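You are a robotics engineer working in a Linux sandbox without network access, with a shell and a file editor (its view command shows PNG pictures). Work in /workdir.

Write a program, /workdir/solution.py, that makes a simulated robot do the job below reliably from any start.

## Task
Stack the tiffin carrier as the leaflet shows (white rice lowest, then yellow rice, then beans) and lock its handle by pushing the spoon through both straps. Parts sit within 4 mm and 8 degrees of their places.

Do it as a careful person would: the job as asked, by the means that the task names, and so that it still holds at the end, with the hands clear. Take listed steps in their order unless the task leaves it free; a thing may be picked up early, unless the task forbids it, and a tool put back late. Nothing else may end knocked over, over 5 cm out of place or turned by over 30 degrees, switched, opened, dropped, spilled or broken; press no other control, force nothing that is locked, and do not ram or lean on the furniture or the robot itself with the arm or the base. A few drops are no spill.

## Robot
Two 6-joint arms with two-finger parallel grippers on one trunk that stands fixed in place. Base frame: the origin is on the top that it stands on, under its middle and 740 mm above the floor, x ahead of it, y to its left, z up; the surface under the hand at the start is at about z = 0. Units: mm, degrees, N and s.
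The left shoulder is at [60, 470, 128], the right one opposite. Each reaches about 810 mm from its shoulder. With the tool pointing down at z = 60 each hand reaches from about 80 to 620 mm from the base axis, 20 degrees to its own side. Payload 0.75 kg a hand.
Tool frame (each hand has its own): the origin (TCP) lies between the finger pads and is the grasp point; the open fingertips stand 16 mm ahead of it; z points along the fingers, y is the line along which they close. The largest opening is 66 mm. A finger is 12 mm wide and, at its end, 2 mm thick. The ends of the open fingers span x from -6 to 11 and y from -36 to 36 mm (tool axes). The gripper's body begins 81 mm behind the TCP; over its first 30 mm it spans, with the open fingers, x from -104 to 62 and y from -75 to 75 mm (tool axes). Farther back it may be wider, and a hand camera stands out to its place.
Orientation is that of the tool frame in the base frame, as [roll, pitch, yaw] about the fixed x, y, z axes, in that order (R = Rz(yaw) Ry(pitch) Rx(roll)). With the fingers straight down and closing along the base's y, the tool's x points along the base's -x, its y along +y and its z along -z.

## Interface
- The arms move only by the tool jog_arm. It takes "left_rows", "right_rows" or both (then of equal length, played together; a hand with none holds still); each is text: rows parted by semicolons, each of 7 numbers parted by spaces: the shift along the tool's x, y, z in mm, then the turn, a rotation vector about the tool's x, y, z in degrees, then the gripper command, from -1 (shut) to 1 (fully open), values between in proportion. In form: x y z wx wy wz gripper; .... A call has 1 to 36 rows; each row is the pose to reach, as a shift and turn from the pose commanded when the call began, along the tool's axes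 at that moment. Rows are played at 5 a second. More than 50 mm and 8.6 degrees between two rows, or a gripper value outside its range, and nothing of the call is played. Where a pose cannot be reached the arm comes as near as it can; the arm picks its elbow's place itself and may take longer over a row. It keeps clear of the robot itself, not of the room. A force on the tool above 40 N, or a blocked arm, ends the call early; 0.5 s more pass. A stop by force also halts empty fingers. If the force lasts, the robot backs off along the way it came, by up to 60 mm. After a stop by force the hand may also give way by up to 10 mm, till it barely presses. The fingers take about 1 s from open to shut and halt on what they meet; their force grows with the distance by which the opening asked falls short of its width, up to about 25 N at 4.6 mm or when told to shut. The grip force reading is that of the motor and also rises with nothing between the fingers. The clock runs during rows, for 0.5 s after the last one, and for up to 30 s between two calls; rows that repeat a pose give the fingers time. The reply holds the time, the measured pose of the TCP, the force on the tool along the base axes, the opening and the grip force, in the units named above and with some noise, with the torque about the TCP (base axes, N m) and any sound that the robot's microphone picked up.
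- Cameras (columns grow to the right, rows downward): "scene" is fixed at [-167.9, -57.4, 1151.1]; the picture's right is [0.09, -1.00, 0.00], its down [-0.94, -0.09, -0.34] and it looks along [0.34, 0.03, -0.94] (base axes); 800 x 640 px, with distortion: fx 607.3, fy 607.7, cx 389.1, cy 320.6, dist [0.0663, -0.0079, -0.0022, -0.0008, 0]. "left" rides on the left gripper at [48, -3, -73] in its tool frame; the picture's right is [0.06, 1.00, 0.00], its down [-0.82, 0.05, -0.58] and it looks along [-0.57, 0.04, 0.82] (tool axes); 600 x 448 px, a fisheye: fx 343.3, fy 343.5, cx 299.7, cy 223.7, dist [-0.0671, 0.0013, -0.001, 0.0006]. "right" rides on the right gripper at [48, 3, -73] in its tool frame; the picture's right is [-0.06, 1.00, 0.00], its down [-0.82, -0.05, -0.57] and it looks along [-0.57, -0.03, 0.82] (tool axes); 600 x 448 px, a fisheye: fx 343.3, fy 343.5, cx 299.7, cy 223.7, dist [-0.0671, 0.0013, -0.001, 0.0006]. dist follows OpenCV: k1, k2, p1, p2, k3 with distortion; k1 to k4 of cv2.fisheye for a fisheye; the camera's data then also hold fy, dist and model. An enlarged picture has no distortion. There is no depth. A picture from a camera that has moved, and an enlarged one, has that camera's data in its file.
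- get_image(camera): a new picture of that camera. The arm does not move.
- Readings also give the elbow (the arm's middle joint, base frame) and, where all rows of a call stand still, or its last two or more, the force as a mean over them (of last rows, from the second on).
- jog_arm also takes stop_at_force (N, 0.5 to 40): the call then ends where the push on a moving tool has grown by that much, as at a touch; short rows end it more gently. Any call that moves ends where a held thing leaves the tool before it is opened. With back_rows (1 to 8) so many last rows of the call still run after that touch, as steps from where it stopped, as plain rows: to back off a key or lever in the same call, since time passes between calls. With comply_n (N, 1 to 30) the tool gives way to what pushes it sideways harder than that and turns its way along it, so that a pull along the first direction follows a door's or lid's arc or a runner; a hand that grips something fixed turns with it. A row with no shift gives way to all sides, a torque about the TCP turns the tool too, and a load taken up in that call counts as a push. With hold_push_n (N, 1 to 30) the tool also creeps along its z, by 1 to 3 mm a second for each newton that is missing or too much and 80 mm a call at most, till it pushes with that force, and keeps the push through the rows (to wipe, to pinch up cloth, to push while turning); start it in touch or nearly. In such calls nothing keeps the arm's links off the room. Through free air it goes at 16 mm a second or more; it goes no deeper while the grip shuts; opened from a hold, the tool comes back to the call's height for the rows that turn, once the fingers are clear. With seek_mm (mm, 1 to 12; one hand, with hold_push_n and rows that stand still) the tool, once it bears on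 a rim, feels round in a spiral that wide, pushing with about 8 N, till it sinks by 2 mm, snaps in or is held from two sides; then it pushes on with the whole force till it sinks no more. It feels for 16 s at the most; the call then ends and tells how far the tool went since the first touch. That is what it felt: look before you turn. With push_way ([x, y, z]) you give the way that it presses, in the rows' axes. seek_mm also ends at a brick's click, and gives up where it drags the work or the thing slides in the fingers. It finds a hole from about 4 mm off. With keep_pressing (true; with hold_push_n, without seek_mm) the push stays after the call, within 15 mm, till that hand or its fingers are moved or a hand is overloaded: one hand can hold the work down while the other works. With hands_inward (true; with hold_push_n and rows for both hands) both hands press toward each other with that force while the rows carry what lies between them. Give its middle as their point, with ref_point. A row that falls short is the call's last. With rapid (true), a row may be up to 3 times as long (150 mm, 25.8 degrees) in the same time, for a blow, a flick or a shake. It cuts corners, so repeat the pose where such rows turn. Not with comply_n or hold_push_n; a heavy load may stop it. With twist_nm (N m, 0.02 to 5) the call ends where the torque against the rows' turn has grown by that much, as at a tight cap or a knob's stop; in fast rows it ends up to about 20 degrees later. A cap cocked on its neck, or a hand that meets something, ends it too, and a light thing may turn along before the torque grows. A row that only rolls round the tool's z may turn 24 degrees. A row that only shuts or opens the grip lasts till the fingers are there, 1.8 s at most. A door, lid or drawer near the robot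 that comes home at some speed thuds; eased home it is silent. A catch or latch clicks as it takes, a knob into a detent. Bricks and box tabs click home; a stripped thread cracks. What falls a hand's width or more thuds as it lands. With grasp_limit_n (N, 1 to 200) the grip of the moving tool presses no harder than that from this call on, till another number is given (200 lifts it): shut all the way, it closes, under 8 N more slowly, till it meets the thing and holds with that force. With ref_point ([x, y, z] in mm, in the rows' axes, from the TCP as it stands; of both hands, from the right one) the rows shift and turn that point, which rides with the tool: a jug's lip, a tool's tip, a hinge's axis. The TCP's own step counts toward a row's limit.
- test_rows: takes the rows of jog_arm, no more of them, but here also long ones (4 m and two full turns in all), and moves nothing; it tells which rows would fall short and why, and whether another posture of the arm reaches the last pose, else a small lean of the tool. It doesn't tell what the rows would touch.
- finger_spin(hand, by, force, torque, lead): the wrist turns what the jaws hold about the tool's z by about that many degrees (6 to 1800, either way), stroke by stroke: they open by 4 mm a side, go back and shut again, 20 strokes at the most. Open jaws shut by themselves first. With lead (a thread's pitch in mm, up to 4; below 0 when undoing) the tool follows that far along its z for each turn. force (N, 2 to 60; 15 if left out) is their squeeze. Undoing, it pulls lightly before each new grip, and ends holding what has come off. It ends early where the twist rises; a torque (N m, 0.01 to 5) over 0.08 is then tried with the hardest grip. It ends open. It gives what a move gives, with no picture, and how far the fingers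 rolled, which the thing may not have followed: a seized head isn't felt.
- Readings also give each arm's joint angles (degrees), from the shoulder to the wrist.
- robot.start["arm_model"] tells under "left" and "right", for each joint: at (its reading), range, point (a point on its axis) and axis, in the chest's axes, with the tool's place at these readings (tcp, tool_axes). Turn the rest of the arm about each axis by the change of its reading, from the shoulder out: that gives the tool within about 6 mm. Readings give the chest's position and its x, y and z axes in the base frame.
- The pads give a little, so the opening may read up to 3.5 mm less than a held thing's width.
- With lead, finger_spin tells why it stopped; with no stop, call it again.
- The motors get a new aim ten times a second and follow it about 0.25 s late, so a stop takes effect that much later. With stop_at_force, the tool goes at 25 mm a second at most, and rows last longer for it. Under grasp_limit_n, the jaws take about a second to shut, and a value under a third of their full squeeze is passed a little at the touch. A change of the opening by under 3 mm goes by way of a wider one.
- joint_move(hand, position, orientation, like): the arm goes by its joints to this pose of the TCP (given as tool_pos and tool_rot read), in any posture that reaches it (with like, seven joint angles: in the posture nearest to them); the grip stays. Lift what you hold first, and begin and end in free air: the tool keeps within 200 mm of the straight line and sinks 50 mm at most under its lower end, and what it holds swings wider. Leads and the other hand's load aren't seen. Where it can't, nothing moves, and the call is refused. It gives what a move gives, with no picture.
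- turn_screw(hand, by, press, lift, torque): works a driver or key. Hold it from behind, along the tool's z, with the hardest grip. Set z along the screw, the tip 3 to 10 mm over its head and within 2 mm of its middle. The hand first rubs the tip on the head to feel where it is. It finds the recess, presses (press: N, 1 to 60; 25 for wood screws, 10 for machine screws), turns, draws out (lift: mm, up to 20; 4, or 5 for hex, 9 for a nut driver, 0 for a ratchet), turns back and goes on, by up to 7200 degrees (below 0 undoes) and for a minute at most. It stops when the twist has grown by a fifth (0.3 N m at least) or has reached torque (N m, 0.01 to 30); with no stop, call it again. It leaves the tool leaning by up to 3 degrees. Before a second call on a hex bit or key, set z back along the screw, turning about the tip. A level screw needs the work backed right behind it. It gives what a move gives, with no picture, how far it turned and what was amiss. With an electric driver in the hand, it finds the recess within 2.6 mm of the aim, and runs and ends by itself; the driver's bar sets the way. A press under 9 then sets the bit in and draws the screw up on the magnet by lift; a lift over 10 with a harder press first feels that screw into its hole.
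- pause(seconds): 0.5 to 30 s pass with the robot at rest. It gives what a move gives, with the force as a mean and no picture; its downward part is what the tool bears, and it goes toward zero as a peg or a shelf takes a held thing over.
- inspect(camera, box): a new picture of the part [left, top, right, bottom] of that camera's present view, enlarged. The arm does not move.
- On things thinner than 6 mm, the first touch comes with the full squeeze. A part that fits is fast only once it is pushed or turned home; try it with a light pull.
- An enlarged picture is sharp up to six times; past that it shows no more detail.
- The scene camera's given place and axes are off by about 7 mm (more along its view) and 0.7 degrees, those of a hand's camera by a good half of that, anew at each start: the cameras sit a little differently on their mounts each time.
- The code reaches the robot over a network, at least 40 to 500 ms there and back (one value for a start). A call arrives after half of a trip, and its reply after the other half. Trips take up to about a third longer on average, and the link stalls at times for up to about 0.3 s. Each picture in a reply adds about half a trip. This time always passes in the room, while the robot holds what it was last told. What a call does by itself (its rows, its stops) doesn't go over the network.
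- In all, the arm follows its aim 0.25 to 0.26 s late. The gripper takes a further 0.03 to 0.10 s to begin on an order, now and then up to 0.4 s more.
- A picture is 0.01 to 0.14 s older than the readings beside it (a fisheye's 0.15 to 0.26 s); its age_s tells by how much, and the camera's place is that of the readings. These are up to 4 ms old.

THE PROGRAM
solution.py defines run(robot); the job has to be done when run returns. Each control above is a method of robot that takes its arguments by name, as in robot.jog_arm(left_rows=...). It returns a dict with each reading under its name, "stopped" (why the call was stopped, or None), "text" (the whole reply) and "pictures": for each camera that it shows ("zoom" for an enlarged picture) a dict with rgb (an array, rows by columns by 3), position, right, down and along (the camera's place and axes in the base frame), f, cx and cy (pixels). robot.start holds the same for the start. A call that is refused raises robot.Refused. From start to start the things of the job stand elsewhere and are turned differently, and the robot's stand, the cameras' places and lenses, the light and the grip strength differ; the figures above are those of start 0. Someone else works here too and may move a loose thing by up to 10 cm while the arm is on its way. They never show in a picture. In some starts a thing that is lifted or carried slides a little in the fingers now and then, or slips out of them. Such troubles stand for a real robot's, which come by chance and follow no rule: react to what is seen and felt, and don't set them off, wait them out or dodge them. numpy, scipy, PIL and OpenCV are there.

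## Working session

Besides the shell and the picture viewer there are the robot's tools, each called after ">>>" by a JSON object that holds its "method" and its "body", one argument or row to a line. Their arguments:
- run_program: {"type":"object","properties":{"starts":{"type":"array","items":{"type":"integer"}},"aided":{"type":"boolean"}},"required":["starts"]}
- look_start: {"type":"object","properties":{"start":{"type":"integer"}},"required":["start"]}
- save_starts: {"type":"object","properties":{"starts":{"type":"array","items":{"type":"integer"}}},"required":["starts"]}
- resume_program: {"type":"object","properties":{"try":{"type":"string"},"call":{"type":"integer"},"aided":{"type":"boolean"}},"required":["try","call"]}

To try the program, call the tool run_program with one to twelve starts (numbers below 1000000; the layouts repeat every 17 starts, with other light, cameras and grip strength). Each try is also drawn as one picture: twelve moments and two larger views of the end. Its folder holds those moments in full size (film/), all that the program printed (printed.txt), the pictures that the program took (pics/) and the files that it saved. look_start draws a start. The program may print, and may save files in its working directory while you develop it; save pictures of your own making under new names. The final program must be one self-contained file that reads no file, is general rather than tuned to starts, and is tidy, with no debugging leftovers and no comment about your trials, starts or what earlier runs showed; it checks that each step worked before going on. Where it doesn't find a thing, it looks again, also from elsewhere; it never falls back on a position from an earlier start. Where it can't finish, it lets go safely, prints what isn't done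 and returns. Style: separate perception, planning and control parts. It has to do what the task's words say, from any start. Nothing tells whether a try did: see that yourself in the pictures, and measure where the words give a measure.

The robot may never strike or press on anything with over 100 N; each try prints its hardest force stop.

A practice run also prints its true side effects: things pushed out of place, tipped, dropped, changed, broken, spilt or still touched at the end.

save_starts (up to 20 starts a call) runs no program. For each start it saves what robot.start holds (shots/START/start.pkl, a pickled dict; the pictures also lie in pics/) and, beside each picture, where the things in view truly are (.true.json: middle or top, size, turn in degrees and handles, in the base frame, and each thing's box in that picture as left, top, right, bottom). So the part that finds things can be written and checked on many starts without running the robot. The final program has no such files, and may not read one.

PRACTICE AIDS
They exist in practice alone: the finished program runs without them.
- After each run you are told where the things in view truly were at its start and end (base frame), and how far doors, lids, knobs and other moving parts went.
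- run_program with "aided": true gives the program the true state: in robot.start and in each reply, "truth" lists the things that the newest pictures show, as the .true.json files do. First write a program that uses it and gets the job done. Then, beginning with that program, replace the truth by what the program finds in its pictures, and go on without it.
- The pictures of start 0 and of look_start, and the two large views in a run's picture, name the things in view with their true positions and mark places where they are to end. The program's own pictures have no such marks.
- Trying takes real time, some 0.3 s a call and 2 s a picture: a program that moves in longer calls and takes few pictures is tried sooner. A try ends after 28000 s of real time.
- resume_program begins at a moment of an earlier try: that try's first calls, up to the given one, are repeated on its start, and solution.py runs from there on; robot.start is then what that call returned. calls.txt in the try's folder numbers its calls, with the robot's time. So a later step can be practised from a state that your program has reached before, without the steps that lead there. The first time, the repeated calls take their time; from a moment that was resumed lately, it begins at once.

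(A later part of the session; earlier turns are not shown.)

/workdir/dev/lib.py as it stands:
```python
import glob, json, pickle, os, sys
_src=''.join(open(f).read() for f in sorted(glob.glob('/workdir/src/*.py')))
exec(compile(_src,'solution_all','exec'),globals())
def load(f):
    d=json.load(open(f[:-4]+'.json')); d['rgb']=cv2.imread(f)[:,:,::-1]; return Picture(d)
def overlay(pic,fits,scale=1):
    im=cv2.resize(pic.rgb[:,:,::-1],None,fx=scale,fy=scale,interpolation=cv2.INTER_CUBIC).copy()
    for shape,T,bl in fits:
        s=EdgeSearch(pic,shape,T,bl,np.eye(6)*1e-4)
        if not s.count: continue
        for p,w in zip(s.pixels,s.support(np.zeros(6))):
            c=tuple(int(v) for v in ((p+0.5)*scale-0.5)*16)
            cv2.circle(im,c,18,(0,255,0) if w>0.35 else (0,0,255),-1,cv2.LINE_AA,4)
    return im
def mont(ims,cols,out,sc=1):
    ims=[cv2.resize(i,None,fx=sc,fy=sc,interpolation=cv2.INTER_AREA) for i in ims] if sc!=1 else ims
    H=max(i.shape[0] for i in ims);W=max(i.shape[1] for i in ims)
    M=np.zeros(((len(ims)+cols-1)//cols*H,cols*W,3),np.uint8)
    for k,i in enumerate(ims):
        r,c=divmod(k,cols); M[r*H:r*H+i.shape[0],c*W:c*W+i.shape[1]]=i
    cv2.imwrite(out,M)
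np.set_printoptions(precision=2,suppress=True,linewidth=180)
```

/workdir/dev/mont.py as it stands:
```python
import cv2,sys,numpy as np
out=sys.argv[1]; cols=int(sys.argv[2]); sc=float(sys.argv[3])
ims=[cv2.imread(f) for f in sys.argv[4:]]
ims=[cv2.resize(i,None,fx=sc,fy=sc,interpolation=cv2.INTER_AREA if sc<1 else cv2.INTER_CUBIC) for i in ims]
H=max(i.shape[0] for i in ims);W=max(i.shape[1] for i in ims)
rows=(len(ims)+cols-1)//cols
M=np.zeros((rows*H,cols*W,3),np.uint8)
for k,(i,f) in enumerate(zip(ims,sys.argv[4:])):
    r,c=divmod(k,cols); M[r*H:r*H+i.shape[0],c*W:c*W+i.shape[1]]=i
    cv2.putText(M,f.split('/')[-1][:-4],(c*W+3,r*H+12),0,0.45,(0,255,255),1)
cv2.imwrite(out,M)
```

>>> {"method": "run_program", "body": {
  "starts": [85,86,87,88,89,90,91,92,93,94,95,96],
  "aided": true
}}

```text
start 85: the program ran to its end; ended at 759 s after 432 calls; force stops 0; side effects: none; picture: runs/020_start85/film.png
truly, at the start (base frame, mm): tiffin carrier frame middle [229.0, -57.0, 92.0], turned -44.0 degrees; deep tiffin tier middle [328.0, -232.0, 29.0], turned -95.0 degrees; medium tiffin tier middle [278.0, 173.0, 25.0], turned 11.0 degrees; shallow tiffin tier middle [408.0, -34.0, 21.0], turned 143.0 degrees; tiffin lid middle [309.0, -496.0, 12.0], turned 117.0 degrees; carrier handle middle [445.0, 255.0, 29.0], turned 108.0 degrees; locking spoon middle [193.0, -303.0, 23.0], turned -116.0 degrees; leaflet middle [595.0, -393.0, 133.0], turned -91.0 degrees; spoon block middle [190.0, -310.0, 12.0], turned -116.0 degrees
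truly, at the end (base frame, mm): tiffin carrier frame middle [228.0, -57.0, 92.0], turned -44.0 degrees; deep tiffin tier middle [229.0, -57.0, 32.0], turned 136.0 degrees; medium tiffin tier middle [228.0, -58.0, 82.0], turned -44.0 degrees; shallow tiffin tier middle [228.0, -57.0, 124.0], turned 136.0 degrees; tiffin lid middle [228.0, -56.0, 153.0], turned 88.0 degrees; carrier handle middle [229.0, -57.0, 194.0], turned -44.0 degrees; locking spoon middle [238.0, -66.0, 167.0], turned -43.0 degrees; spoon block middle [190.0, -310.0, 12.0], turned -116.0 degrees; leaflet middle [595.0, -393.0, 133.0], turned -91.0 degrees
Trouble with the handle: the left hand cannot put the handle down as it holds it
FAULT ('fall', 'handle', 100) [422.7 191.4 107.3]
Trouble with the handle: injected
FAULT ('drop', 'spoon', 25)
Trouble with the spoon: injected
The carrier is stacked and locked.
calls 432 sim 759s real 2191s

start 86: the program ran to its end; ended at 1020 s after 519 calls; force stops 0; side effects: none; picture: runs/020_start86/film.png
truly, at the start (base frame, mm): tiffin carrier frame middle [419.0, 81.0, 92.0], turned 178.0 degrees; deep tiffin tier middle [245.0, 15.0, 29.0], turned -180.0 degrees; medium tiffin tier middle [381.0, 474.0, 25.0], turned 61.0 degrees; shallow tiffin tier middle [115.0, 199.0, 21.0], turned -57.0 degrees; tiffin lid middle [322.0, -211.0, 12.0], turned -52.0 degrees; carrier handle middle [516.0, 305.0, 29.0], turned -31.0 degrees; locking spoon middle [158.0, -272.0, 23.0], turned -70.0 degrees; spoon block middle [161.0, -279.0, 12.0], turned -70.0 degrees; leaflet middle [625.0, -238.0, 133.0], turned -97.0 degrees
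truly, at the end (base frame, mm): tiffin carrier frame middle [419.0, 82.0, 92.0], turned 178.0 degrees; deep tiffin tier middle [418.0, 82.0, 32.0], turned -2.0 degrees; medium tiffin tier middle [420.0, 82.0, 82.0], turned 178.0 degrees; shallow tiffin tier middle [420.0, 82.0, 124.0], turned 178.0 degrees; tiffin lid middle [420.0, 81.0, 153.0], turned 28.0 degrees; carrier handle middle [419.0, 82.0, 194.0], turned 178.0 degrees; locking spoon middle [405.0, 83.0, 167.0], turned 177.0 degrees; spoon block middle [161.0, -279.0, 12.0], turned -70.0 degrees
Trouble with the yellow rice: the left arm was stopped: stopped in row 15 (left hand): the held thing left the tool; the commanded pose is now the measured one
FAULT ('fall', 'lid', 100) [272.4  66.5 264.5]
Trouble with the lid: injected
FAULT ('drop', 'spoon', -5)
Trouble with the spoon: injected
The carrier is stacked and locked.
calls 519 sim 1020s real 2747s

start 87: the program ran to its end; ended at 707 s after 391 calls; force stops 0; side effects: none; picture: runs/020_start87/film.png
truly, at the start (base frame, mm): tiffin carrier frame middle [393.0, 138.0, 92.0], turned 102.0 degrees; deep tiffin tier middle [159.0, -52.0, 29.0], turned 80.0 degrees; medium tiffin tier middle [266.0, 472.0, 25.0], turned -158.0 degrees; shallow tiffin tier middle [203.0, 165.0, 21.0], turned 22.0 degrees; tiffin lid middle [307.0, -100.0, 12.0], turned 0.0 degrees; carrier handle middle [242.0, 312.0, 29.0], turned 141.0 degrees; locking spoon middle [64.0, -258.0, 23.0], turned -93.0 degrees; leaflet middle [528.0, -236.0, 133.0], turned -95.0 degrees; spoon block middle [63.0, -265.0, 12.0], turned -93.0 degrees
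truly, at the end (base frame, mm): tiffin carrier frame middle [345.0, 183.0, 92.0], turned 104.0 degrees; deep tiffin tier middle [344.0, 183.0, 32.0], turned 103.0 degrees; medium tiffin tier middle [344.0, 183.0, 82.0], turned 104.0 degrees; shallow tiffin tier middle [345.0, 183.0, 124.0], turned 104.0 degrees; tiffin lid middle [346.0, 182.0, 153.0], turned 89.0 degrees; carrier handle middle [343.0, 184.0, 194.0], turned 104.0 degrees; locking spoon middle [342.0, 196.0, 167.0], turned 104.0 degrees; leaflet middle [528.0, -236.0, 133.0], turned -95.0 degrees; spoon block middle [63.0, -265.0, 12.0], turned -93.0 degrees
FAULT ('fall', 'beans', 100) [215.2 195.6 167.8]
Trouble with the beans: injected
Trouble with the beans: the beans is not where it was
FAULT ('drop', 'handle', 210)
Trouble with the handle: injected
The carrier is stacked and locked.
calls 391 sim 707s real 1971s

start 88: the program ran to its end; ended at 898 s after 383 calls; force stops 0; side effects: none; picture: runs/020_start88/film.png
truly, at the start (base frame, mm): tiffin carrier frame middle [406.0, -13.0, 92.0], turned 15.0 degrees; deep tiffin tier middle [227.0, -84.0, 29.0], turned 153.0 degrees; medium tiffin tier middle [484.0, 261.0, 25.0], turned 31.0 degrees; shallow tiffin tier middle [240.0, 141.0, 21.0], turned 124.0 degrees; tiffin lid middle [401.0, -355.0, 12.0], turned -90.0 degrees; carrier handle middle [595.0, 72.0, 29.0], turned -25.0 degrees; locking spoon middle [256.0, -310.0, 23.0], turned -120.0 degrees; spoon block middle [252.0, -316.0, 12.0], turned -120.0 degrees; leaflet middle [604.0, -248.0, 133.0], turned -93.0 degrees
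truly, at the end (base frame, mm): tiffin carrier frame middle [402.0, -115.0, 92.0], turned 30.0 degrees; deep tiffin tier middle [402.0, -115.0, 32.0], turned -150.0 degrees; medium tiffin tier middle [402.0, -116.0, 82.0], turned -150.0 degrees; shallow tiffin tier middle [401.0, -117.0, 124.0], turned 30.0 degrees; tiffin lid middle [402.0, -116.0, 153.0], turned 89.0 degrees; carrier handle middle [401.0, -115.0, 194.0], turned -150.0 degrees; locking spoon middle [391.0, -120.0, 171.0], turned -150.0 degrees; spoon block middle [252.0, -315.0, 12.0], turned -121.0 degrees; leaflet middle [604.0, -248.0, 133.0], turned -93.0 degrees
FAULT ('drop', 'white rice', 210)
Trouble with the white rice: injected
FAULT ('fall', 'spoon', 100) [ 283.  -292.5  166.4]
Trouble with the spoon: injected
The carrier is stacked and locked.
calls 383 sim 898s real 2197s

start 89: the program ran to its end; ended at 726 s after 404 calls; force stops 0; side effects: none; picture: runs/020_start89/film.png
truly, at the start (base frame, mm): tiffin carrier frame middle [359.0, 40.0, 92.0], turned 166.0 degrees; deep tiffin tier middle [200.0, -96.0, 29.0], turned -98.0 degrees; medium tiffin tier middle [467.0, 377.0, 25.0], turned 64.0 degrees; shallow tiffin tier middle [279.0, 286.0, 21.0], turned 131.0 degrees; tiffin lid middle [375.0, -184.0, 12.0], turned -178.0 degrees; carrier handle middle [484.0, 159.0, 29.0], turned 95.0 degrees; locking spoon middle [264.0, -348.0, 23.0], turned -77.0 degrees; spoon block middle [266.0, -355.0, 12.0], turned -77.0 degrees; leaflet middle [658.0, -227.0, 133.0], turned -91.0 degrees
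truly, at the end (base frame, mm): tiffin carrier frame middle [360.0, 41.0, 92.0], turned 166.0 degrees; deep tiffin tier middle [360.0, 40.0, 32.0], turned 166.0 degrees; medium tiffin tier middle [360.0, 40.0, 82.0], turned -14.0 degrees; shallow tiffin tier middle [359.0, 41.0, 124.0], turned 166.0 degrees; tiffin lid middle [360.0, 42.0, 153.0], turned -57.0 degrees; carrier handle middle [360.0, 41.0, 194.0], turned -14.0 degrees; locking spoon middle [346.0, 44.0, 167.0], turned 167.0 degrees; spoon block middle [266.0, -355.0, 12.0], turned -77.0 degrees
FAULT ('drop', 'lid', 210)
Trouble with the lid: injected
FAULT ('trouble', 'spoon', -60)
Trouble with the spoon: injected
The carrier is stacked and locked.
calls 404 sim 726s real 2023s

start 90: the program ran to its end; ended at 661 s after 404 calls; force stops 0; side effects: none; picture: runs/020_start90/film.png
truly, at the start (base frame, mm): tiffin carrier frame middle [252.0, 69.0, 92.0], turned -59.0 degrees; deep tiffin tier middle [205.0, -128.0, 29.0], turned 95.0 degrees; medium tiffin tier middle [379.0, 418.0, 25.0], turned -61.0 degrees; shallow tiffin tier middle [74.0, 232.0, 21.0], turned 60.0 degrees; tiffin lid middle [358.0, -119.0, 12.0], turned 59.0 degrees; carrier handle middle [365.0, 248.0, 29.0], turned 14.0 degrees; locking spoon middle [286.0, -357.0, 23.0], turned -109.0 degrees; leaflet middle [579.0, -233.0, 133.0], turned -92.0 degrees; spoon block middle [284.0, -364.0, 12.0], turned -109.0 degrees
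truly, at the end (base frame, mm): tiffin carrier frame middle [252.0, 68.0, 92.0], turned -60.0 degrees; deep tiffin tier middle [253.0, 68.0, 32.0], turned -60.0 degrees; medium tiffin tier middle [252.0, 68.0, 82.0], turned -60.0 degrees; shallow tiffin tier middle [252.0, 68.0, 124.0], turned 120.0 degrees; tiffin lid middle [253.0, 68.0, 153.0], turned 119.0 degrees; carrier handle middle [253.0, 69.0, 194.0], turned -60.0 degrees; locking spoon middle [258.0, 58.0, 167.0], turned -60.0 degrees; spoon block middle [286.0, -362.0, 12.0], turned -109.0 degrees; leaflet middle [579.0, -233.0, 133.0], turned -92.0 degrees
FAULT ('drop', 'handle', 210)
Trouble with the handle: injected
FAULT ('trouble', 'spoon', -5)
Trouble with the spoon: injected
The carrier is stacked and locked.
calls 404 sim 660s real 1985s

start 91: the program ran to its end; ended at 1428 s after 785 calls; force stops 0; side effects: none; picture: runs/020_start91/film.png
truly, at the start (base frame, mm): tiffin carrier frame middle [407.0, 138.0, 92.0], turned 169.0 degrees; deep tiffin tier middle [207.0, -183.0, 29.0], turned -92.0 degrees; medium tiffin tier middle [275.0, 377.0, 25.0], turned -149.0 degrees; shallow tiffin tier middle [231.0, -21.0, 21.0], turned -53.0 degrees; tiffin lid middle [434.0, -372.0, 12.0], turned 156.0 degrees; carrier handle middle [269.0, 169.0, 29.0], turned 94.0 degrees; locking spoon middle [231.0, -397.0, 23.0], turned -114.0 degrees; spoon block middle [228.0, -403.0, 12.0], turned -114.0 degrees; leaflet middle [657.0, -263.0, 133.0], turned -90.0 degrees
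truly, at the end (base frame, mm): tiffin carrier frame middle [481.0, 117.0, 92.0], turned -147.0 degrees; deep tiffin tier middle [481.0, 117.0, 32.0], turned -148.0 degrees; medium tiffin tier middle [481.0, 117.0, 82.0], turned 32.0 degrees; shallow tiffin tier middle [481.0, 116.0, 124.0], turned 33.0 degrees; tiffin lid middle [480.0, 115.0, 153.0], turned -66.0 degrees; carrier handle middle [482.0, 118.0, 194.0], turned -147.0 degrees; locking spoon middle [470.0, 111.0, 167.0], turned -147.0 degrees; spoon block middle [228.0, -403.0, 12.0], turned -114.0 degrees
FAULT ('trouble', 'white rice', 70)
Trouble with the white rice: injected
FAULT ('fall', 'spoon', 100) [234.3 172.6 214.3]
Trouble with the spoon: injected
Trouble with the spoon: the spoon is not to be seen in the carrier
Trouble with the spoon: the spoon sticks
The carrier is stacked and locked.
calls 785 sim 1428s real 3762s

start 92: the program ran to its end; ended at 630 s after 412 calls; force stops 0; side effects: none; picture: runs/020_start92/film.png
truly, at the start (base frame, mm): tiffin carrier frame middle [377.0, 42.0, 92.0], turned -91.0 degrees; deep tiffin tier middle [222.0, -17.0, 29.0], turned -172.0 degrees; medium tiffin tier middle [271.0, 416.0, 25.0], turned 64.0 degrees; shallow tiffin tier middle [152.0, 202.0, 21.0], turned -117.0 degrees; tiffin lid middle [391.0, -123.0, 12.0], turned -59.0 degrees; carrier handle middle [472.0, 198.0, 29.0], turned 109.0 degrees; locking spoon middle [228.0, -349.0, 23.0], turned -69.0 degrees; leaflet middle [604.0, -165.0, 133.0], turned -92.0 degrees; spoon block middle [231.0, -356.0, 12.0], turned -69.0 degrees
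truly, at the end (base frame, mm): tiffin carrier frame middle [379.0, 41.0, 92.0], turned -91.0 degrees; deep tiffin tier middle [380.0, 41.0, 32.0], turned -91.0 degrees; medium tiffin tier middle [380.0, 40.0, 82.0], turned -90.0 degrees; shallow tiffin tier middle [379.0, 41.0, 124.0], turned -91.0 degrees; tiffin lid middle [378.0, 41.0, 153.0], turned -29.0 degrees; carrier handle middle [379.0, 41.0, 194.0], turned 89.0 degrees; locking spoon middle [379.0, 29.0, 167.0], turned -91.0 degrees; spoon block middle [231.0, -356.0, 12.0], turned -69.0 degrees
FAULT ('drop', 'beans', 170)
Trouble with the beans: injected
FAULT ('drop', 'spoon', 52)
Trouble with the spoon: injected
The carrier is stacked and locked.
calls 412 sim 630s real 1963s

start 93: the program ran to its end; ended at 734 s after 343 calls; force stops 0; side effects: none; picture: runs/020_start93/film.png
truly, at the start (base frame, mm): tiffin carrier frame middle [276.0, 141.0, 92.0], turned -77.0 degrees; deep tiffin tier middle [387.0, -53.0, 29.0], turned -152.0 degrees; medium tiffin tier middle [360.0, 470.0, 25.0], turned 172.0 degrees; shallow tiffin tier middle [469.0, 120.0, 21.0], turned 29.0 degrees; tiffin lid middle [312.0, -250.0, 12.0], turned -137.0 degrees; carrier handle middle [253.0, 303.0, 29.0], turned 15.0 degrees; locking spoon middle [142.0, -152.0, 23.0], turned -98.0 degrees; spoon block middle [141.0, -159.0, 12.0], turned -98.0 degrees; leaflet middle [612.0, -202.0, 133.0], turned -90.0 degrees
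truly, at the end (base frame, mm): tiffin carrier frame middle [275.0, 140.0, 92.0], turned -76.0 degrees; deep tiffin tier middle [276.0, 140.0, 32.0], turned -76.0 degrees; medium tiffin tier middle [283.0, 141.0, 96.0], turned 100.0 degrees; shallow tiffin tier middle [469.0, 120.0, 21.0], turned 29.0 degrees; tiffin lid middle [312.0, -250.0, 12.0], turned -137.0 degrees; carrier handle middle [253.0, 303.0, 29.0], turned 15.0 degrees; locking spoon middle [142.0, -152.0, 23.0], turned -98.0 degrees
Trouble with the white rice: the white rice is not where it was
Trouble with the yellow rice: the left arm was stopped: stopped in row 7 (left hand): the held thing left the tool; the commanded pose is now the measured one
Trouble with the yellow rice: not found: yellow rice
Trouble with the yellow rice: not found: yellow rice
Giving up: the yellow rice could not be brought into the carrier
Not in the carrier: yellow rice, beans, lid, handle, spoon
calls 343 sim 734s real 1799s

start 94: the program ran to its end; ended at 780 s after 435 calls; force stops 0; side effects: none; picture: runs/020_start94/film.png
truly, at the start (base frame, mm): tiffin carrier frame middle [425.0, -102.0, 92.0], turned 159.0 degrees; deep tiffin tier middle [168.0, -12.0, 29.0], turned 167.0 degrees; medium tiffin tier middle [273.0, 491.0, 25.0], turned 175.0 degrees; shallow tiffin tier middle [328.0, 330.0, 21.0], turned -101.0 degrees; tiffin lid middle [415.0, -344.0, 12.0], turned 19.0 degrees; carrier handle middle [261.0, 111.0, 29.0], turned 19.0 degrees; locking spoon middle [295.0, -271.0, 23.0], turned -97.0 degrees; spoon block middle [294.0, -278.0, 12.0], turned -97.0 degrees; leaflet middle [651.0, -204.0, 133.0], turned -90.0 degrees
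truly, at the end (base frame, mm): tiffin carrier frame middle [425.0, -102.0, 92.0], turned 159.0 degrees; deep tiffin tier middle [426.0, -101.0, 32.0], turned 159.0 degrees; medium tiffin tier middle [426.0, -102.0, 82.0], turned 160.0 degrees; shallow tiffin tier middle [426.0, -102.0, 124.0], turned -21.0 degrees; tiffin lid middle [426.0, -101.0, 153.0], turned 73.0 degrees; carrier handle middle [425.0, -103.0, 194.0], turned -21.0 degrees; locking spoon middle [412.0, -97.0, 167.0], turned 160.0 degrees; spoon block middle [300.0, -275.0, 12.0], turned -97.0 degrees
FAULT ('drop', 'white rice', 210)
Trouble with the white rice: injected
FAULT ('fall', 'spoon', 100) [ 290.7 -262.4  173.3]
Trouble with the spoon: injected
Trouble with the spoon: the spoon is not held as it should be
Trouble with the spoon: the spoon is not held as it should be
Trouble with the spoon: the right arm was stopped: stopped in row 1 (right hand): the held thing left the tool; the commanded pose is now the measured one
The carrier is stacked and locked.
calls 435 sim 780s real 2309s

start 95: the program ran to its end; ended at 908 s after 482 calls; force stops 0; side effects: none; picture: runs/020_start95/film.png
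truly, at the start (base frame, mm): tiffin carrier frame middle [211.0, 66.0, 92.0], turned 106.0 degrees; deep tiffin tier middle [194.0, -116.0, 29.0], turned -2.0 degrees; medium tiffin tier middle [252.0, 409.0, 25.0], turned -175.0 degrees; shallow tiffin tier middle [523.0, 15.0, 21.0], turned 146.0 degrees; tiffin lid middle [350.0, -115.0, 12.0], turned -8.0 degrees; carrier handle middle [340.0, 279.0, 29.0], turned -39.0 degrees; locking spoon middle [298.0, -323.0, 23.0], turned -89.0 degrees; spoon block middle [298.0, -330.0, 12.0], turned -89.0 degrees; leaflet middle [555.0, -321.0, 133.0], turned -86.0 degrees
truly, at the end (base frame, mm): tiffin carrier frame middle [211.0, 65.0, 92.0], turned 106.0 degrees; deep tiffin tier middle [210.0, 66.0, 32.0], turned -74.0 degrees; medium tiffin tier middle [210.0, 65.0, 82.0], turned 106.0 degrees; shallow tiffin tier middle [210.0, 65.0, 124.0], turned 106.0 degrees; tiffin lid middle [212.0, 65.0, 153.0], turned 48.0 degrees; carrier handle middle [212.0, 66.0, 194.0], turned -74.0 degrees; locking spoon middle [214.0, 53.0, 167.0], turned -74.0 degrees; spoon block middle [298.0, -330.0, 12.0], turned -89.0 degrees; leaflet middle [555.0, -321.0, 133.0], turned -86.0 degrees
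Trouble with the beans: the left arm was stopped: stopped in row 9 (left hand): the held thing left the tool; the commanded pose is now the measured one
FAULT ('fall', 'lid', 100) [247.3 -59.3 258.5]
Trouble with the lid: injected
FAULT ('drop', 'spoon', 25)
Trouble with the spoon: injected
The carrier is stacked and locked.
calls 482 sim 908s real 2613s

start 96: the program ran to its end; ended at 852 s after 398 calls; force stops 0; side effects: none; picture: runs/020_start96/film.png
truly, at the start (base frame, mm): tiffin carrier frame middle [335.0, 187.0, 92.0], turned 13.0 degrees; deep tiffin tier middle [292.0, 29.0, 29.0], turned -171.0 degrees; medium tiffin tier middle [405.0, 522.0, 25.0], turned -177.0 degrees; shallow tiffin tier middle [229.0, 338.0, 21.0], turned -91.0 degrees; tiffin lid middle [355.0, -178.0, 12.0], turned -58.0 degrees; carrier handle middle [464.0, 347.0, 29.0], turned -83.0 degrees; locking spoon middle [132.0, -142.0, 23.0], turned -117.0 degrees; spoon block middle [129.0, -148.0, 12.0], turned -117.0 degrees; leaflet middle [620.0, -246.0, 133.0], turned -99.0 degrees
truly, at the end (base frame, mm): tiffin carrier frame middle [336.0, 186.0, 92.0], turned 13.0 degrees; deep tiffin tier middle [336.0, 185.0, 32.0], turned 13.0 degrees; medium tiffin tier middle [337.0, 184.0, 82.0], turned 13.0 degrees; shallow tiffin tier middle [337.0, 185.0, 124.0], turned -167.0 degrees; tiffin lid middle [336.0, 185.0, 153.0], turned -74.0 degrees; carrier handle middle [336.0, 185.0, 194.0], turned -167.0 degrees; locking spoon middle [349.0, 189.0, 167.0], turned 12.0 degrees; leaflet middle [620.0, -246.0, 133.0], turned -99.0 degrees
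FAULT ('fall', 'beans', 100) [259.4 267.6 245. ]
Trouble with the beans: injected
Trouble with the beans: the beans is not where it was
FAULT ('drop', 'handle', 210)
Trouble with the handle: injected
The carrier is stacked and locked.
calls 398 sim 852s real 2177s
```

```bash
cd /workdir; grep -n "TROUBLE\|STOPPED\|identify\|== plan\|SOUND" runs/020_start93/log.txt | cut -c1-220 | sed -n 8,40p; n=$(grep -n "STOPPED" runs/020_start93/log.txt | head -1 | cut -d: -f1); sed -n "$((n-22)),$((n+22))p" runs/020_start93/log.txt | cut -c1-230
```

```text
40:[ 37    71] == plan white rice left cost 1.8 tilt 0 at [-5.3 50.8 42. ] last True [275.1 143.5   2.8]
50:[ 43    94] == TROUBLE the white rice is not where it was
56:[ 47   102] == identify white rice [ 345. -105.]  white rice: n346 0.69 0.68 0.55 0.55
57:[ 47   102] == plan white rice right cost 0.3 tilt 0 at [ 0.  51.1 42. ] last False [120. 100.   0.]
82:[ 66   166] == plan white rice left cost 0.3 tilt 0 at [ 5.3 50.8 42. ] last True [275.  143.2   2.8]
190:[118   277] == plan yellow rice left cost 0.3 tilt 0 at [-5.3 50.8 34. ] last True [274.7 143.1  56.8]
239:[141   333] STOPPED time: 332.7
257:[142   334] == TROUBLE the left arm was stopped: stopped in row 7 (left hand): the held thing left the tool; the commanded pose is now the measured one
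263:[146   340] == identify None [274.9 143.1]  yellow rice: n365 0.20 0.17 0.16 0.14
264:[147   340] == identify None [274.9 143.1]  yellow rice: n345 0.18 0.18 0.17 0.17
365:[243   534] == TROUBLE not found: yellow rice
469:[341   729] == TROUBLE not found: yellow rice
471:[342   732] == TROUBLE the yellow rice could not be brought into the carrier
[136   325]    fit r frame       q0.57 n469 d[-0.2  0.9 -0.4  0.3  0.1  0.1] sd[1.1 1.1 1.2 0.2 0.2 0.2]
[136   325]    wide r frame       q0.57 n468 d[-0.3  1.  -0.2  0.3  0.1  0. ]
[136   325]    fit r white rice  q0.57 n321 d[-0.1 -0.   0.6 -0.1  0.  -0.1] sd[0.4 0.5 0.6 0.2 0.2 0.3]
[136   325]    wide r white rice  q0.57 n321 d[-0.1 -0.   0.6 -0.1  0.1 -0.2]
[136   325] == steer yellow rice
[137   325]    fit r white rice  q0.57 n 18 d[ 0.  -0.   0.1 -0.  -0.  -0. ] sd[0.4 0.4 0.4 0.2 0.2 0.3]
[137   325]    wide r white rice  q0.54 n 19 d[ 0.2 -0.1  0.   0.   0.   0. ]
[137   325]    fit r frame       q0.61 n205 d[ 0.1  0.  -0.1  0.1  0.   0.1] sd[0.4 0.4 0.4 0.2 0.1 0.2]
[137   325]    wide r frame       q0.62 n205 d[ 0.3 -0.2 -0.2  0.1 -0.   0.1]
[137   325]    fit r yellow rice q0.14 n309 d[-2.5 -1.7 -1.8 -0.5  0.2  0.2] sd[3.6 4.2 3.9 0.8 1.1 1. ]
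[137   325]    wide r yellow rice q0.20 n309 d[-11.1   3.3  -5.4  -1.8   9.9   0. ]
[138   325]    fit l yellow rice q0.20 n240 d[-0.2  0.4  0.1  0.1 -0.2 -0. ] sd[0.5 0.4 0.4 0.4 0.6 0.2]
[138   325]    wide l yellow rice q0.37 n192 d[-9.5 -2.5 -4.4 -3.6 11.8 -1.6]
[138   325]    fit l frame       q0.32 n 96 d[ 0.1 -0.1 -0.2 -0.1 -0.1  0.1] sd[6.1 6.1 3.9 0.7 0.9 1. ]
[138   325]    wide l frame       q0.37 n 87 d[-0.  -0.4 -0.8 -0.2 -0.8  0. ]
[138   325]    fit l white rice  q0.28 n111 d[ 4.8 -3.7 -1.  -0.2 -0.6  0.4] sd[6.1 6.  3.9 0.7 0.9 1. ]
[138   325]    wide l white rice  q0.28 n114 d[ 3.8 -4.9 -0.7 -0.2 -0.3  1.5]
[139   325]    fit l yellow rice q0.20 n240 d[-0.1  0.4  0.1  0.1 -0.2 -0. ] sd[0.6 0.4 0.5 0.4 0.7 0.3]
[139   325]    wide l yellow rice q0.36 n192 d[-9.5 -2.4 -4.  -3.5 11.9 -1.7]
[140   325]    fit l yellow rice q0.20 n240 d[-0.2  0.4  0.1  0.1 -0.2 -0. ] sd[0.6 0.4 0.5 0.4 0.7 0.3]
[140   325]    wide l yellow rice q0.77 n223 d[  1.   -9.9 -18.2 -10.7  -1.3  -0.5]
[140   325]   WATCH yellow rice est c[ -0.6  -5.8 205.5] rpy[-10.5  -2.   -0.5] z180.9 true c[  0.2   5.1 205. ] yaw0 tilt11 F[274.9 143.1][277.0, 141.0]t0
[141   333] STOPPED time: 332.7
left_tool_pos: [324.9, 156.5, 262.3]
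left_tool_rot: [-170.0, 2.4, 114.5]
left_wrist_force: [2.4, -0.7, 1.7]
left_ft_torque: [0.04, 0.07, -0.07]
left_grip_width: 0.1
left_gripper_force: 25.6
left_joint angles: [44.9, 11.3, 0.0, 69.4, 10.3, 100.5, -19.0]
left_elbow: [141.8, 387.4, 409.2]
right_tool_pos: [176.6, 37.6, 232.2]
right_tool_rot: [-178.8, 20.4, -132.0]
right_wrist_force: [-0.3, 0.6, -0.6]
right_ft_torque: [0.06, 0.02, 0.03]
right_grip_width: 65.1
right_gripper_force: 0.1
right_joint angles: [81.7, 21.5, 0.0, 62.0, -12.4, 80.2, 34.2]
right_elbow: [84.9, -307.7, 385.0]
left j
[142   334] == TROUBLE the left arm was stopped: stopped in row 7 (left hand): the held thing left the tool; the commanded pose is now the measured one
[142   334] == recover yellow rice
[142   334] == release yellow rice 24.0
[143   336]  jaws left 22 -> 22.0
[144   338]  move l  5 want[ 0.48  1.27 -6.41 -0.16  5.15 -0.31] miss[-0.02 -0.15  0.49  0.24  0.09 -0.14] xyz[-0.8  1.8 -1.4] sag[-0.04 -0.97 -0.25  0.27  0.08 -0.34] F[-6.  5. -4.] w22.0
```

View /workdir/runs/020_start93/film.png

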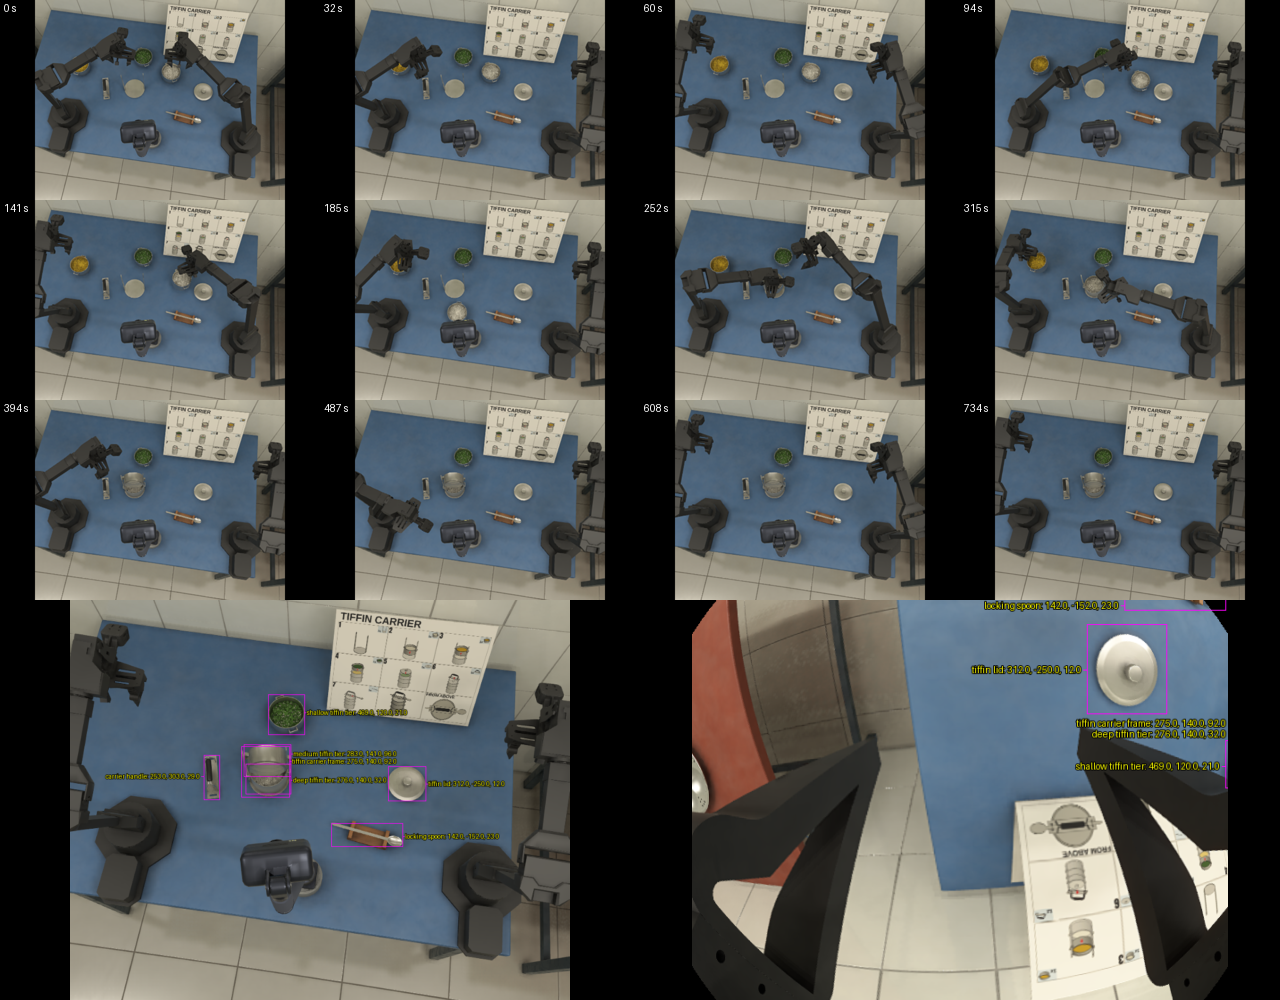

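```bash
cd /workdir && sed -n 190,218p runs/020_start93/log.txt | cut -c1-230; python3 dev/mont.py /tmp/m.png 3 0.7 runs/020_start93/ov_{126,128,132,137,140,146}.jpg 2>&1 | tail -1; ls runs/020_start93/ov_1[2-4]*
```

```text
[118   277] == plan yellow rice left cost 0.3 tilt 0 at [-5.3 50.8 34. ] last True [274.7 143.1  56.8]
[118   277] == pick yellow rice
[118   277] == park  right
[119   284]  move r 15 want[-25.07 -30.15  27.22 -14.63   8.14  35.51] miss[ 0.13 -0.59  0.25 -0.31  0.29  0.34] xyz[-2.9 -1.5  2.5] sag[-0.11 -1.5  -0.31 -0.04  0.17  0.1 ] F[5. 3. 3.] w65.1
[120   288]  move r 15 want[-23.84 -27.92  25.49 -13.53   7.41  33.25] miss[-0.18 -0.42 -0.33  0.07 -0.18 -0.15] xyz[ 0.  -0.5  3.4] sag[-0.18 -0.89 -0.55  0.22 -0.19 -0.22] F[4. 1. 4.] w65.1
[121   290]  move l  6 want[15.   -6.05 -2.56  0.    8.6  -0.12] miss[-0.06 -0.04  0.43 -0.16 -0.23  0.16] xyz[-1.1 -0.2 -2. ] sag[-0.1  -0.91 -0.11 -0.31 -0.34  0.12] F[ 0. -1. -3.] w22.0
[122   295]  move l 17 want[ 59.    -0.94  27.3    0.97 -24.39  -9.76] miss[-0.06 -0.26 -0.02 -0.02 -0.42 -0.12] xyz[ 1.6 -0.1  1.5] sag[-0.05 -0.86 -0.55 -0.14 -0.13 -0.06] F[5. 0. 0.] w22.0
[123   295]    fit l yellow rice q0.83 n231 d[-0.   0.5  0.   0.2  0.1 -0. ] sd[5.5 4.5 3.2 0.7 0.9 1. ]
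[124   298]  move l  7 want[ 0.08  4.24  5.39 -0.13 -8.95  0.12] miss[-0.03  0.29 -0.29 -0.42  0.27  0.18] xyz[ 0.8 -1.3 -0.3] sag[-0.04 -0.65 -0.57 -0.11  0.34 -0.13] F[-0. -1.  2.] w22.0
[125   298]    fit l yellow rice q0.76 n231 d[-0.4  0.1  0.1  0.1  0.1 -0. ] sd[2.5 1.9 1.7 0.4 0.6 0.6]
[125   298] == close_on yellow rice
[126   301]  move l  4 want[ 0.    2.8   2.88  0.33 -6.01 -0.18] miss[ 0.03  0.01 -0.13  0.08  0.35 -0.28] xyz[-0.5  0.3  0.5] sag[-0.04 -0.97 -0.25  0.27  0.08 -0.34] F[ 0. -0.  3.] w22.0
[127   301]    fit l yellow rice q0.81 n248 d[ 0.   0.2 -0.4  0.1 -0.1 -0. ] sd[2.1 1.5 1.6 0.4 0.5 0.5]
[128   304]  jaws left 0 -> 2.1
[129   307]  move l  9 want[ 0.   -4.59 -4.16 -0.04  8.75  0.07] miss[ 0.11 -0.18  0.61  0.1  -0.11 -0.09] xyz[-3.2  0.3 -1.9] sag[-0.04 -0.97 -0.25  0.27  0.08 -0.34] F[ 1. -0. -6.] w2.1
[130   307]    fit l yellow rice q0.78 n229 d[ 2.4 -2.4 -0.9 -0.2 -0.3 -2. ] sd[1.6 1.3 1.7 1.5 1.6 1.5]
[130   307] == insert yellow rice
[130   307] == line_up yellow rice
[130   307] == post_watcher yellow rice
[131   314]  move r 26 want[ 81.44  43.29 -34.92 -11.   -24.4   33.45] miss[ 0.19  0.72  0.29  0.03 -0.1   0.22] xyz[-1.6  1.3 -8.2] sag[ 0.17 -0.29 -0.51  0.12 -0.11 -0.11] F[ -1. -10.  -4.] w65.1
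[132   314]    fit r frame       q0.59 n530 d[ 0.9 -2.1  0.4 -0.1 -0.3  0.6] sd[7.1 7.3 7.2 0.8 1.  1. ]
[132   314]    wide r frame       q0.60 n530 d[ 0.9 -2.1  0.3 -0.1 -0.3  0.7]
[132   314]    fit r white rice  q0.56 n323 d[-0.5  0.9  0.  -0.1 -0.  -0.2] sd[0.6 0.6 0.6 0.3 0.3 0.4]
[132   314]    wide r white rice  q0.58 n320 d[-0.8  1.3  0.4 -0.1  0.1 -0.4]
[133   314]    fit l yellow rice q0.77 n234 d[ 0.1 -0.4 -0.  -0.2 -0.1 -0. ] sd[0.6 0.5 0.6 0.6 0.7 0.3]
[134   322]  move l 21 want[-45.32  -0.49 -38.06  -0.28  38.3    6.72] miss[-0.13 -0.07  0.29  0.16  0.02 -0.04] xyz[-0.9  0.4 -1.1] sag[-0.26 -0.72 -0.48  0.19 -0.09 -0.36] F[-1.  1. -5.] w2.0
[135   325]  move l  9 want[-14.87  14.44 -11.12  -0.16  -3.56   0.05] miss[-0.04  0.64 -0.17  0.08  0.12 -0.15] xyz[ 1.  -1.1 -3.7] sag[-0.11 -0.61 -0.75  0.11 -0.1  -0.26] F[-4.  6. -6.] w2.2
[136   325]    fit r frame       q0.57 n469 d[-0.2  0.9 -0.4  0.3  0.1  0.1] sd[1.1 1.1 1.2 0.2 0.2 0.2]
[136   325]    wide r frame       q0.57 n468 d[-0.3  1.  -0.2  0.3  0.1  0. ]

runs/020_start93/ov_123.jpg
runs/020_start93/ov_125.jpg
runs/020_start93/ov_127.jpg
runs/020_start93/ov_130.jpg
runs/020_start93/ov_132.jpg
runs/020_start93/ov_133.jpg
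runs/020_start93/ov_136.jpg
runs/020_start93/ov_137.jpg
runs/020_start93/ov_138.jpg
runs/020_start93/ov_139.jpg
runs/020_start93/ov_140.jpg
runs/020_start93/ov_146.jpg
runs/020_start93/ov_147.jpg
```

```bash
cd /workdir && python3 dev/mont.py /tmp/m.png 3 0.7 runs/020_start93/ov_{133,136,137,140,146,147}.jpg 2>&1 | tail -1
```

```text
(no output)
```

View /tmp/m.png

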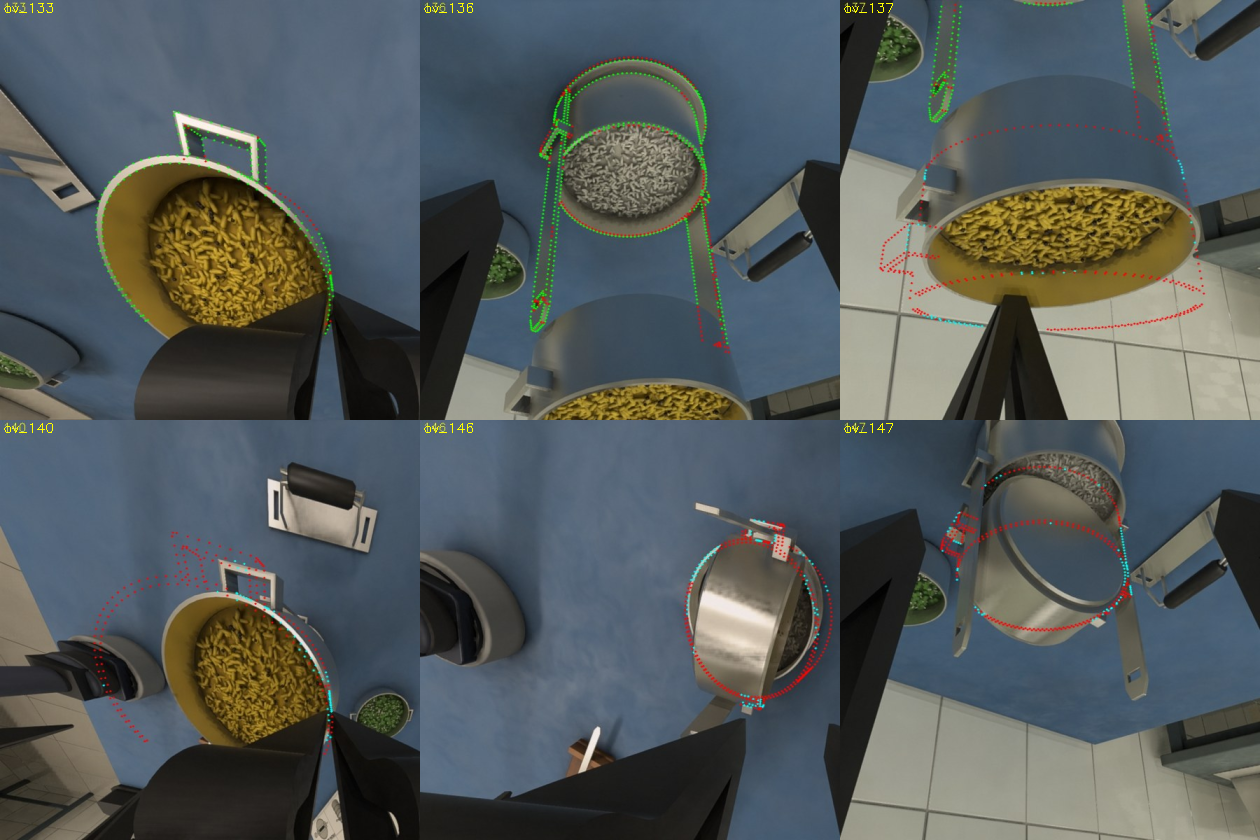

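```bash
cd /workdir && cat /tmp/slips.py /tmp/slide.py; python3 /tmp/slide.py 020 | tail -40; for s in 86 95 94; do echo "--- $s"; n=$(grep -n "STOPPED" runs/020_start$s/log.txt | head -1 | cut -d: -f1); sed -n "$((n-12)),$((n))p" runs/020_start$s/log.txt | cut -c1-200; done
```

```text
import sys,glob,re
for d in sorted(glob.glob('runs/01[5-9]_*')+glob.glob('runs/02*')):
    try: L=open(d+'/log.txt').read().split('\n')
    except OSError: continue
    last=''; tj=0; nj=0
    for i,l in enumerate(L):
        m=re.match(r'\[\s*(\d+)\s+(\d+)\]',l)
        if not m: continue
        if ' jaws ' in l and ' 0 ->' in l: tj=int(m[2]); nj=int(m[1])
        if 'TROUBLE' in l and ('left the tool' in l or 'not held as' in l or 'has left' in l):
            pos=[x for x in L[max(i-12,0):i] if 'tool_pos' in x]
            print(d[5:],m[1],'dt',int(m[2])-tj,'dn',int(m[1])-nj,'|',last,'|',l[22:70].replace('arm was stopped: stopped in',''),pos[-1] if pos else '')
        if '==' in l and 'TROUBLE' not in l and 'park' not in l: last=l[15:45]
import sys; sys.path.insert(0,'/workdir/dev')
from lib import *
np.set_printoptions(precision=1)
for d in sorted(glob.glob('/workdir/runs/01[6-9]_*')+glob.glob('/workdir/runs/02*')):
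    if len(sys.argv)>1 and not os.path.basename(d).startswith(sys.argv[1]): continue
    try: fits,_=pickle.load(open(d+'/log.pkl','rb'))
    except Exception: continue
    prev=None; out=[]
    for f in fits:
        held=[(n,h) for n,h in f['holder'].items() if h in HANDS]
        if not held: prev=None; continue
        n,h=held[0]
        G=inverse(f['poses'][n])@tool_pose(h,f['joints'][h])
        if prev is not None and prev[0]==n:
            cnt=prev[2]+1
            s=to_step(inverse(G@shift(*FINGERTIP))@prev[1]@shift(*FINGERTIP))
            if (norm(s[:3])>2.2 or norm(s[3:])>4.5): out.append(f"{n[:5]}@{f['n']}/{cnt}:{s[0]:.0f},{s[2]:.1f} r{s[3]:.0f},{s[4]:.0f},{s[5]:.0f}")
        else: cnt=0
        prev=(n,G,cnt)
    if out: print(d[-11:],' | '.join(out))
020_start85 white@60/7:-2,5.1 r-1,1,2 | handl@232/1:-1,-0.8 r-6,-13,2 | handl@280/1:-0,-5.9 r8,-1,0 | handl@297/24:0,-2.8 r6,-0,1
020_start86 yello@130/1:-2,3.6 r0,0,-2
020_start88 yello@95/1:-1,-1.0 r0,-0,-1 | lid@210/36:1,-0.0 r1,11,0 | handl@256/1:0,-0.3 r0,0,0
020_start91 white@54/1:-1,0.8 r1,0,-1 | beans@222/1:-0,0.6 r-0,0,2
020_start92 white@53/1:1,0.1 r0,0,-2
020_start93 yello@132/1:0,0.7 r-0,0,2
020_start94 handl@262/1:2,-0.3 r0,0,1 | spoon@370/1:1,2.9 r0,3,-0
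020_start95 yello@108/10:-0,2.5 r0,0,-0 | beans@154/9:0,3.8 r-3,-1,1 | beans@154/10:3,5.9 r-0,1,0 | beans@168/33:1,2.6 r-8,1,3 | spoon@453/91:1,-2.3 r2,1,0
--- 86
[ 99   199]  jaws left 0 -> 2.1
[100   202]  move l  9 want[-0.   -4.98 -4.33 -0.03  9.31  0.05] miss[0.03 0.48 0.26 0.01 0.57 0.02] xyz[-3.8 -0.2 -3.4] sag[-0.08 -0.48 -0.48  0.11  0.38 -0.3 ] F[ 0.  0. -7.] w2.1
[101   202]    fit l yellow rice q0.70 n242 d[-1.6  2.5 -1.   0.7  0.1 -1.7] sd[1.5 1.5 1.9 1.5 1.6 1.6]
[101   202] == insert yellow rice
[101   202] == line_up yellow rice
[101   202] == post_watcher yellow rice
[102   208]  move r 22 want[ 45.45  48.86 -42.59  12.44 -20.66 -38.38] miss[ 0.08  1.08  0.05 -0.02 -0.39  0.37] xyz[  1.7   2.7 -10. ] sag[ 0.15  0.06 -0.55  0.06 -0.1   0.27] F[-3. -2. -0.] w66.0
[103   208]    fit r frame       q0.63 n543 d[ 0.8  0.8  0.7  0.3  0.  -0.1] sd[8.3 6.8 7.7 0.9 0.9 1.1]
[103   208]    wide r frame       q0.63 n543 d[ 0.8  0.8  0.7  0.3  0.  -0. ]
[103   208]    fit r white rice  q0.62 n371 d[ 0.   0.   0.1 -0.1 -0.   0.1] sd[0.5 0.6 0.6 0.3 0.3 0.5]
[103   208]    wide r white rice  q0.62 n371 d[ 0.   0.   0.1 -0.1 -0.   0.1]
[104   208]    fit l yellow rice q0.70 n244 d[-0.   0.2 -0.   0.2  0.  -0. ] sd[0.5 0.5 0.6 0.5 0.6 0.3]
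[105   214] STOPPED time: 214.2
--- 95
[165   316]   WATCH beans est c[  0.1   0.4 185. ] rpy[ 0.5 -0.2 -0.1] z164.0 true c[  1.2   0.7 184. ] yaw0 tilt0 F[210.7  60.2][211.0, 65.0]t0
[166   319]  move l  6 want[-0.18  0.12  3.05  0.04 -3.41  0.75] miss[-0.16 -0.07 -0.49 -0.08  0.52  0.19] xyz[-1.5 -0.9  3.2] sag[ 0.01 -1.22 -0.7  -0.17 -0.08 -0.04] F[-1. -0.  2.] w1.6
[167   319]    fit r yellow rice q0.76 n105 d[ 0.1 -0.   0.  -0.   0.  -0. ] sd[1.5 1.8 1.7 0.3 0.3 0.4]
[167   319]    fit r frame       q0.52 n 86 d[ 0. -0. -0. -0.  0.  0.] sd[0.6 0.6 0.5 0.3 0.2 0.3]
[167   319]    wide r frame       q0.54 n 86 d[ 0.4  0.4 -0.1  0.  -0.1  0.4]
[167   319]    fit r beans       q0.16 n324 d[-1.5 -2.6  3.8 -0.   0.6  0.3] sd[1.5 1.8 1.6 0.4 0.6 0.4]
[167   319]    wide r beans       q0.80 n318 d[ -1.   -6.8 -10.1  -9.1   0.7   0.4]
[168   319]    fit l beans       q0.80 n242 d[-0.1 -0.4 -0.6 -0.7  0.1  0. ] sd[1.5 0.9 1.5 0.4 0.4 0.5]
[168   319]    fit l frame       q0.72 n177 d[ 0.1 -0.   0.   0.   0.1 -0.1] sd[1.2 1.1 0.7 0.3 0.3 0.4]
[168   319]    fit l yellow rice q0.75 n146 d[-0.2 -0.1 -0.  -0.  -0.1 -0.1] sd[0.4 0.4 0.5 0.2 0.2 0.3]
[168   319]   WATCH beans est c[ -0.4  -1.8 160.3] rpy[-9.2  0.6 -0.2] z139.5 true c[ -0.6  -1.9 160. ] yaw0 tilt9 F[210.6  60.2][211.0, 65.0]t0
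[168   319] == seat beans
[169   323] STOPPED time: 323.2
--- 94
[345   648] == post_watcher spoon
[346   654]  move l 26 want[-34.49  47.31 -28.71 -51.14 -39.27  74.76] miss[-0.11  1.02 -0.06  0.21 -0.29 -0.08] xyz[ 2.1 -1.9 -9.8] sag[-0.21  0.18 -0.84 -0.1  -0.17  0.02] F[-7.  5. -2.] w66.2
[347   654]    fit l frame       q0.60 n275 d[-0.9 -1.3 -1.5 -0.1  0.   0.1] sd[7.1 5.9 6.8 0.7 1.  0.9]
[347   654]    wide l frame       q0.60 n277 d[-0.9 -1.2 -1.5 -0.1  0.1  0.2]
[347   654]    fit l handle      q0.70 n371 d[ 0.   0.   0.  -0.2  0.1 -0. ] sd[0.4 0.6 0.4 0.3 0.3 0.3]
[348   654]    fit r spoon       q0.20 n 55 d[ 0.1  0.2 -0.1 -0.1 -0.   0.1] sd[0.6 0.5 2.6 2.3 1.5 0.5]
[348   654]    wide r spoon       q0.24 n 55 d[ 0.3  2.2 -0.7  0.1 -0.3 -1.1]
[349   654]    fit r spoon       q0.19 n 55 d[ 0.   0.1  0.1 -0.1  0.   0.1] sd[0.6 0.5 2.6 2.3 1.5 0.5]
[349   654]    wide r spoon       q0.25 n 55 d[ 0.3  2.5 -0.2  1.1 -0.1 -1.4]
[349   654] == TROUBLE the spoon is not held as it should be
[349   654] == recover spoon
[349   654] == set_down spoon
[350   656] STOPPED time: 656.0
```

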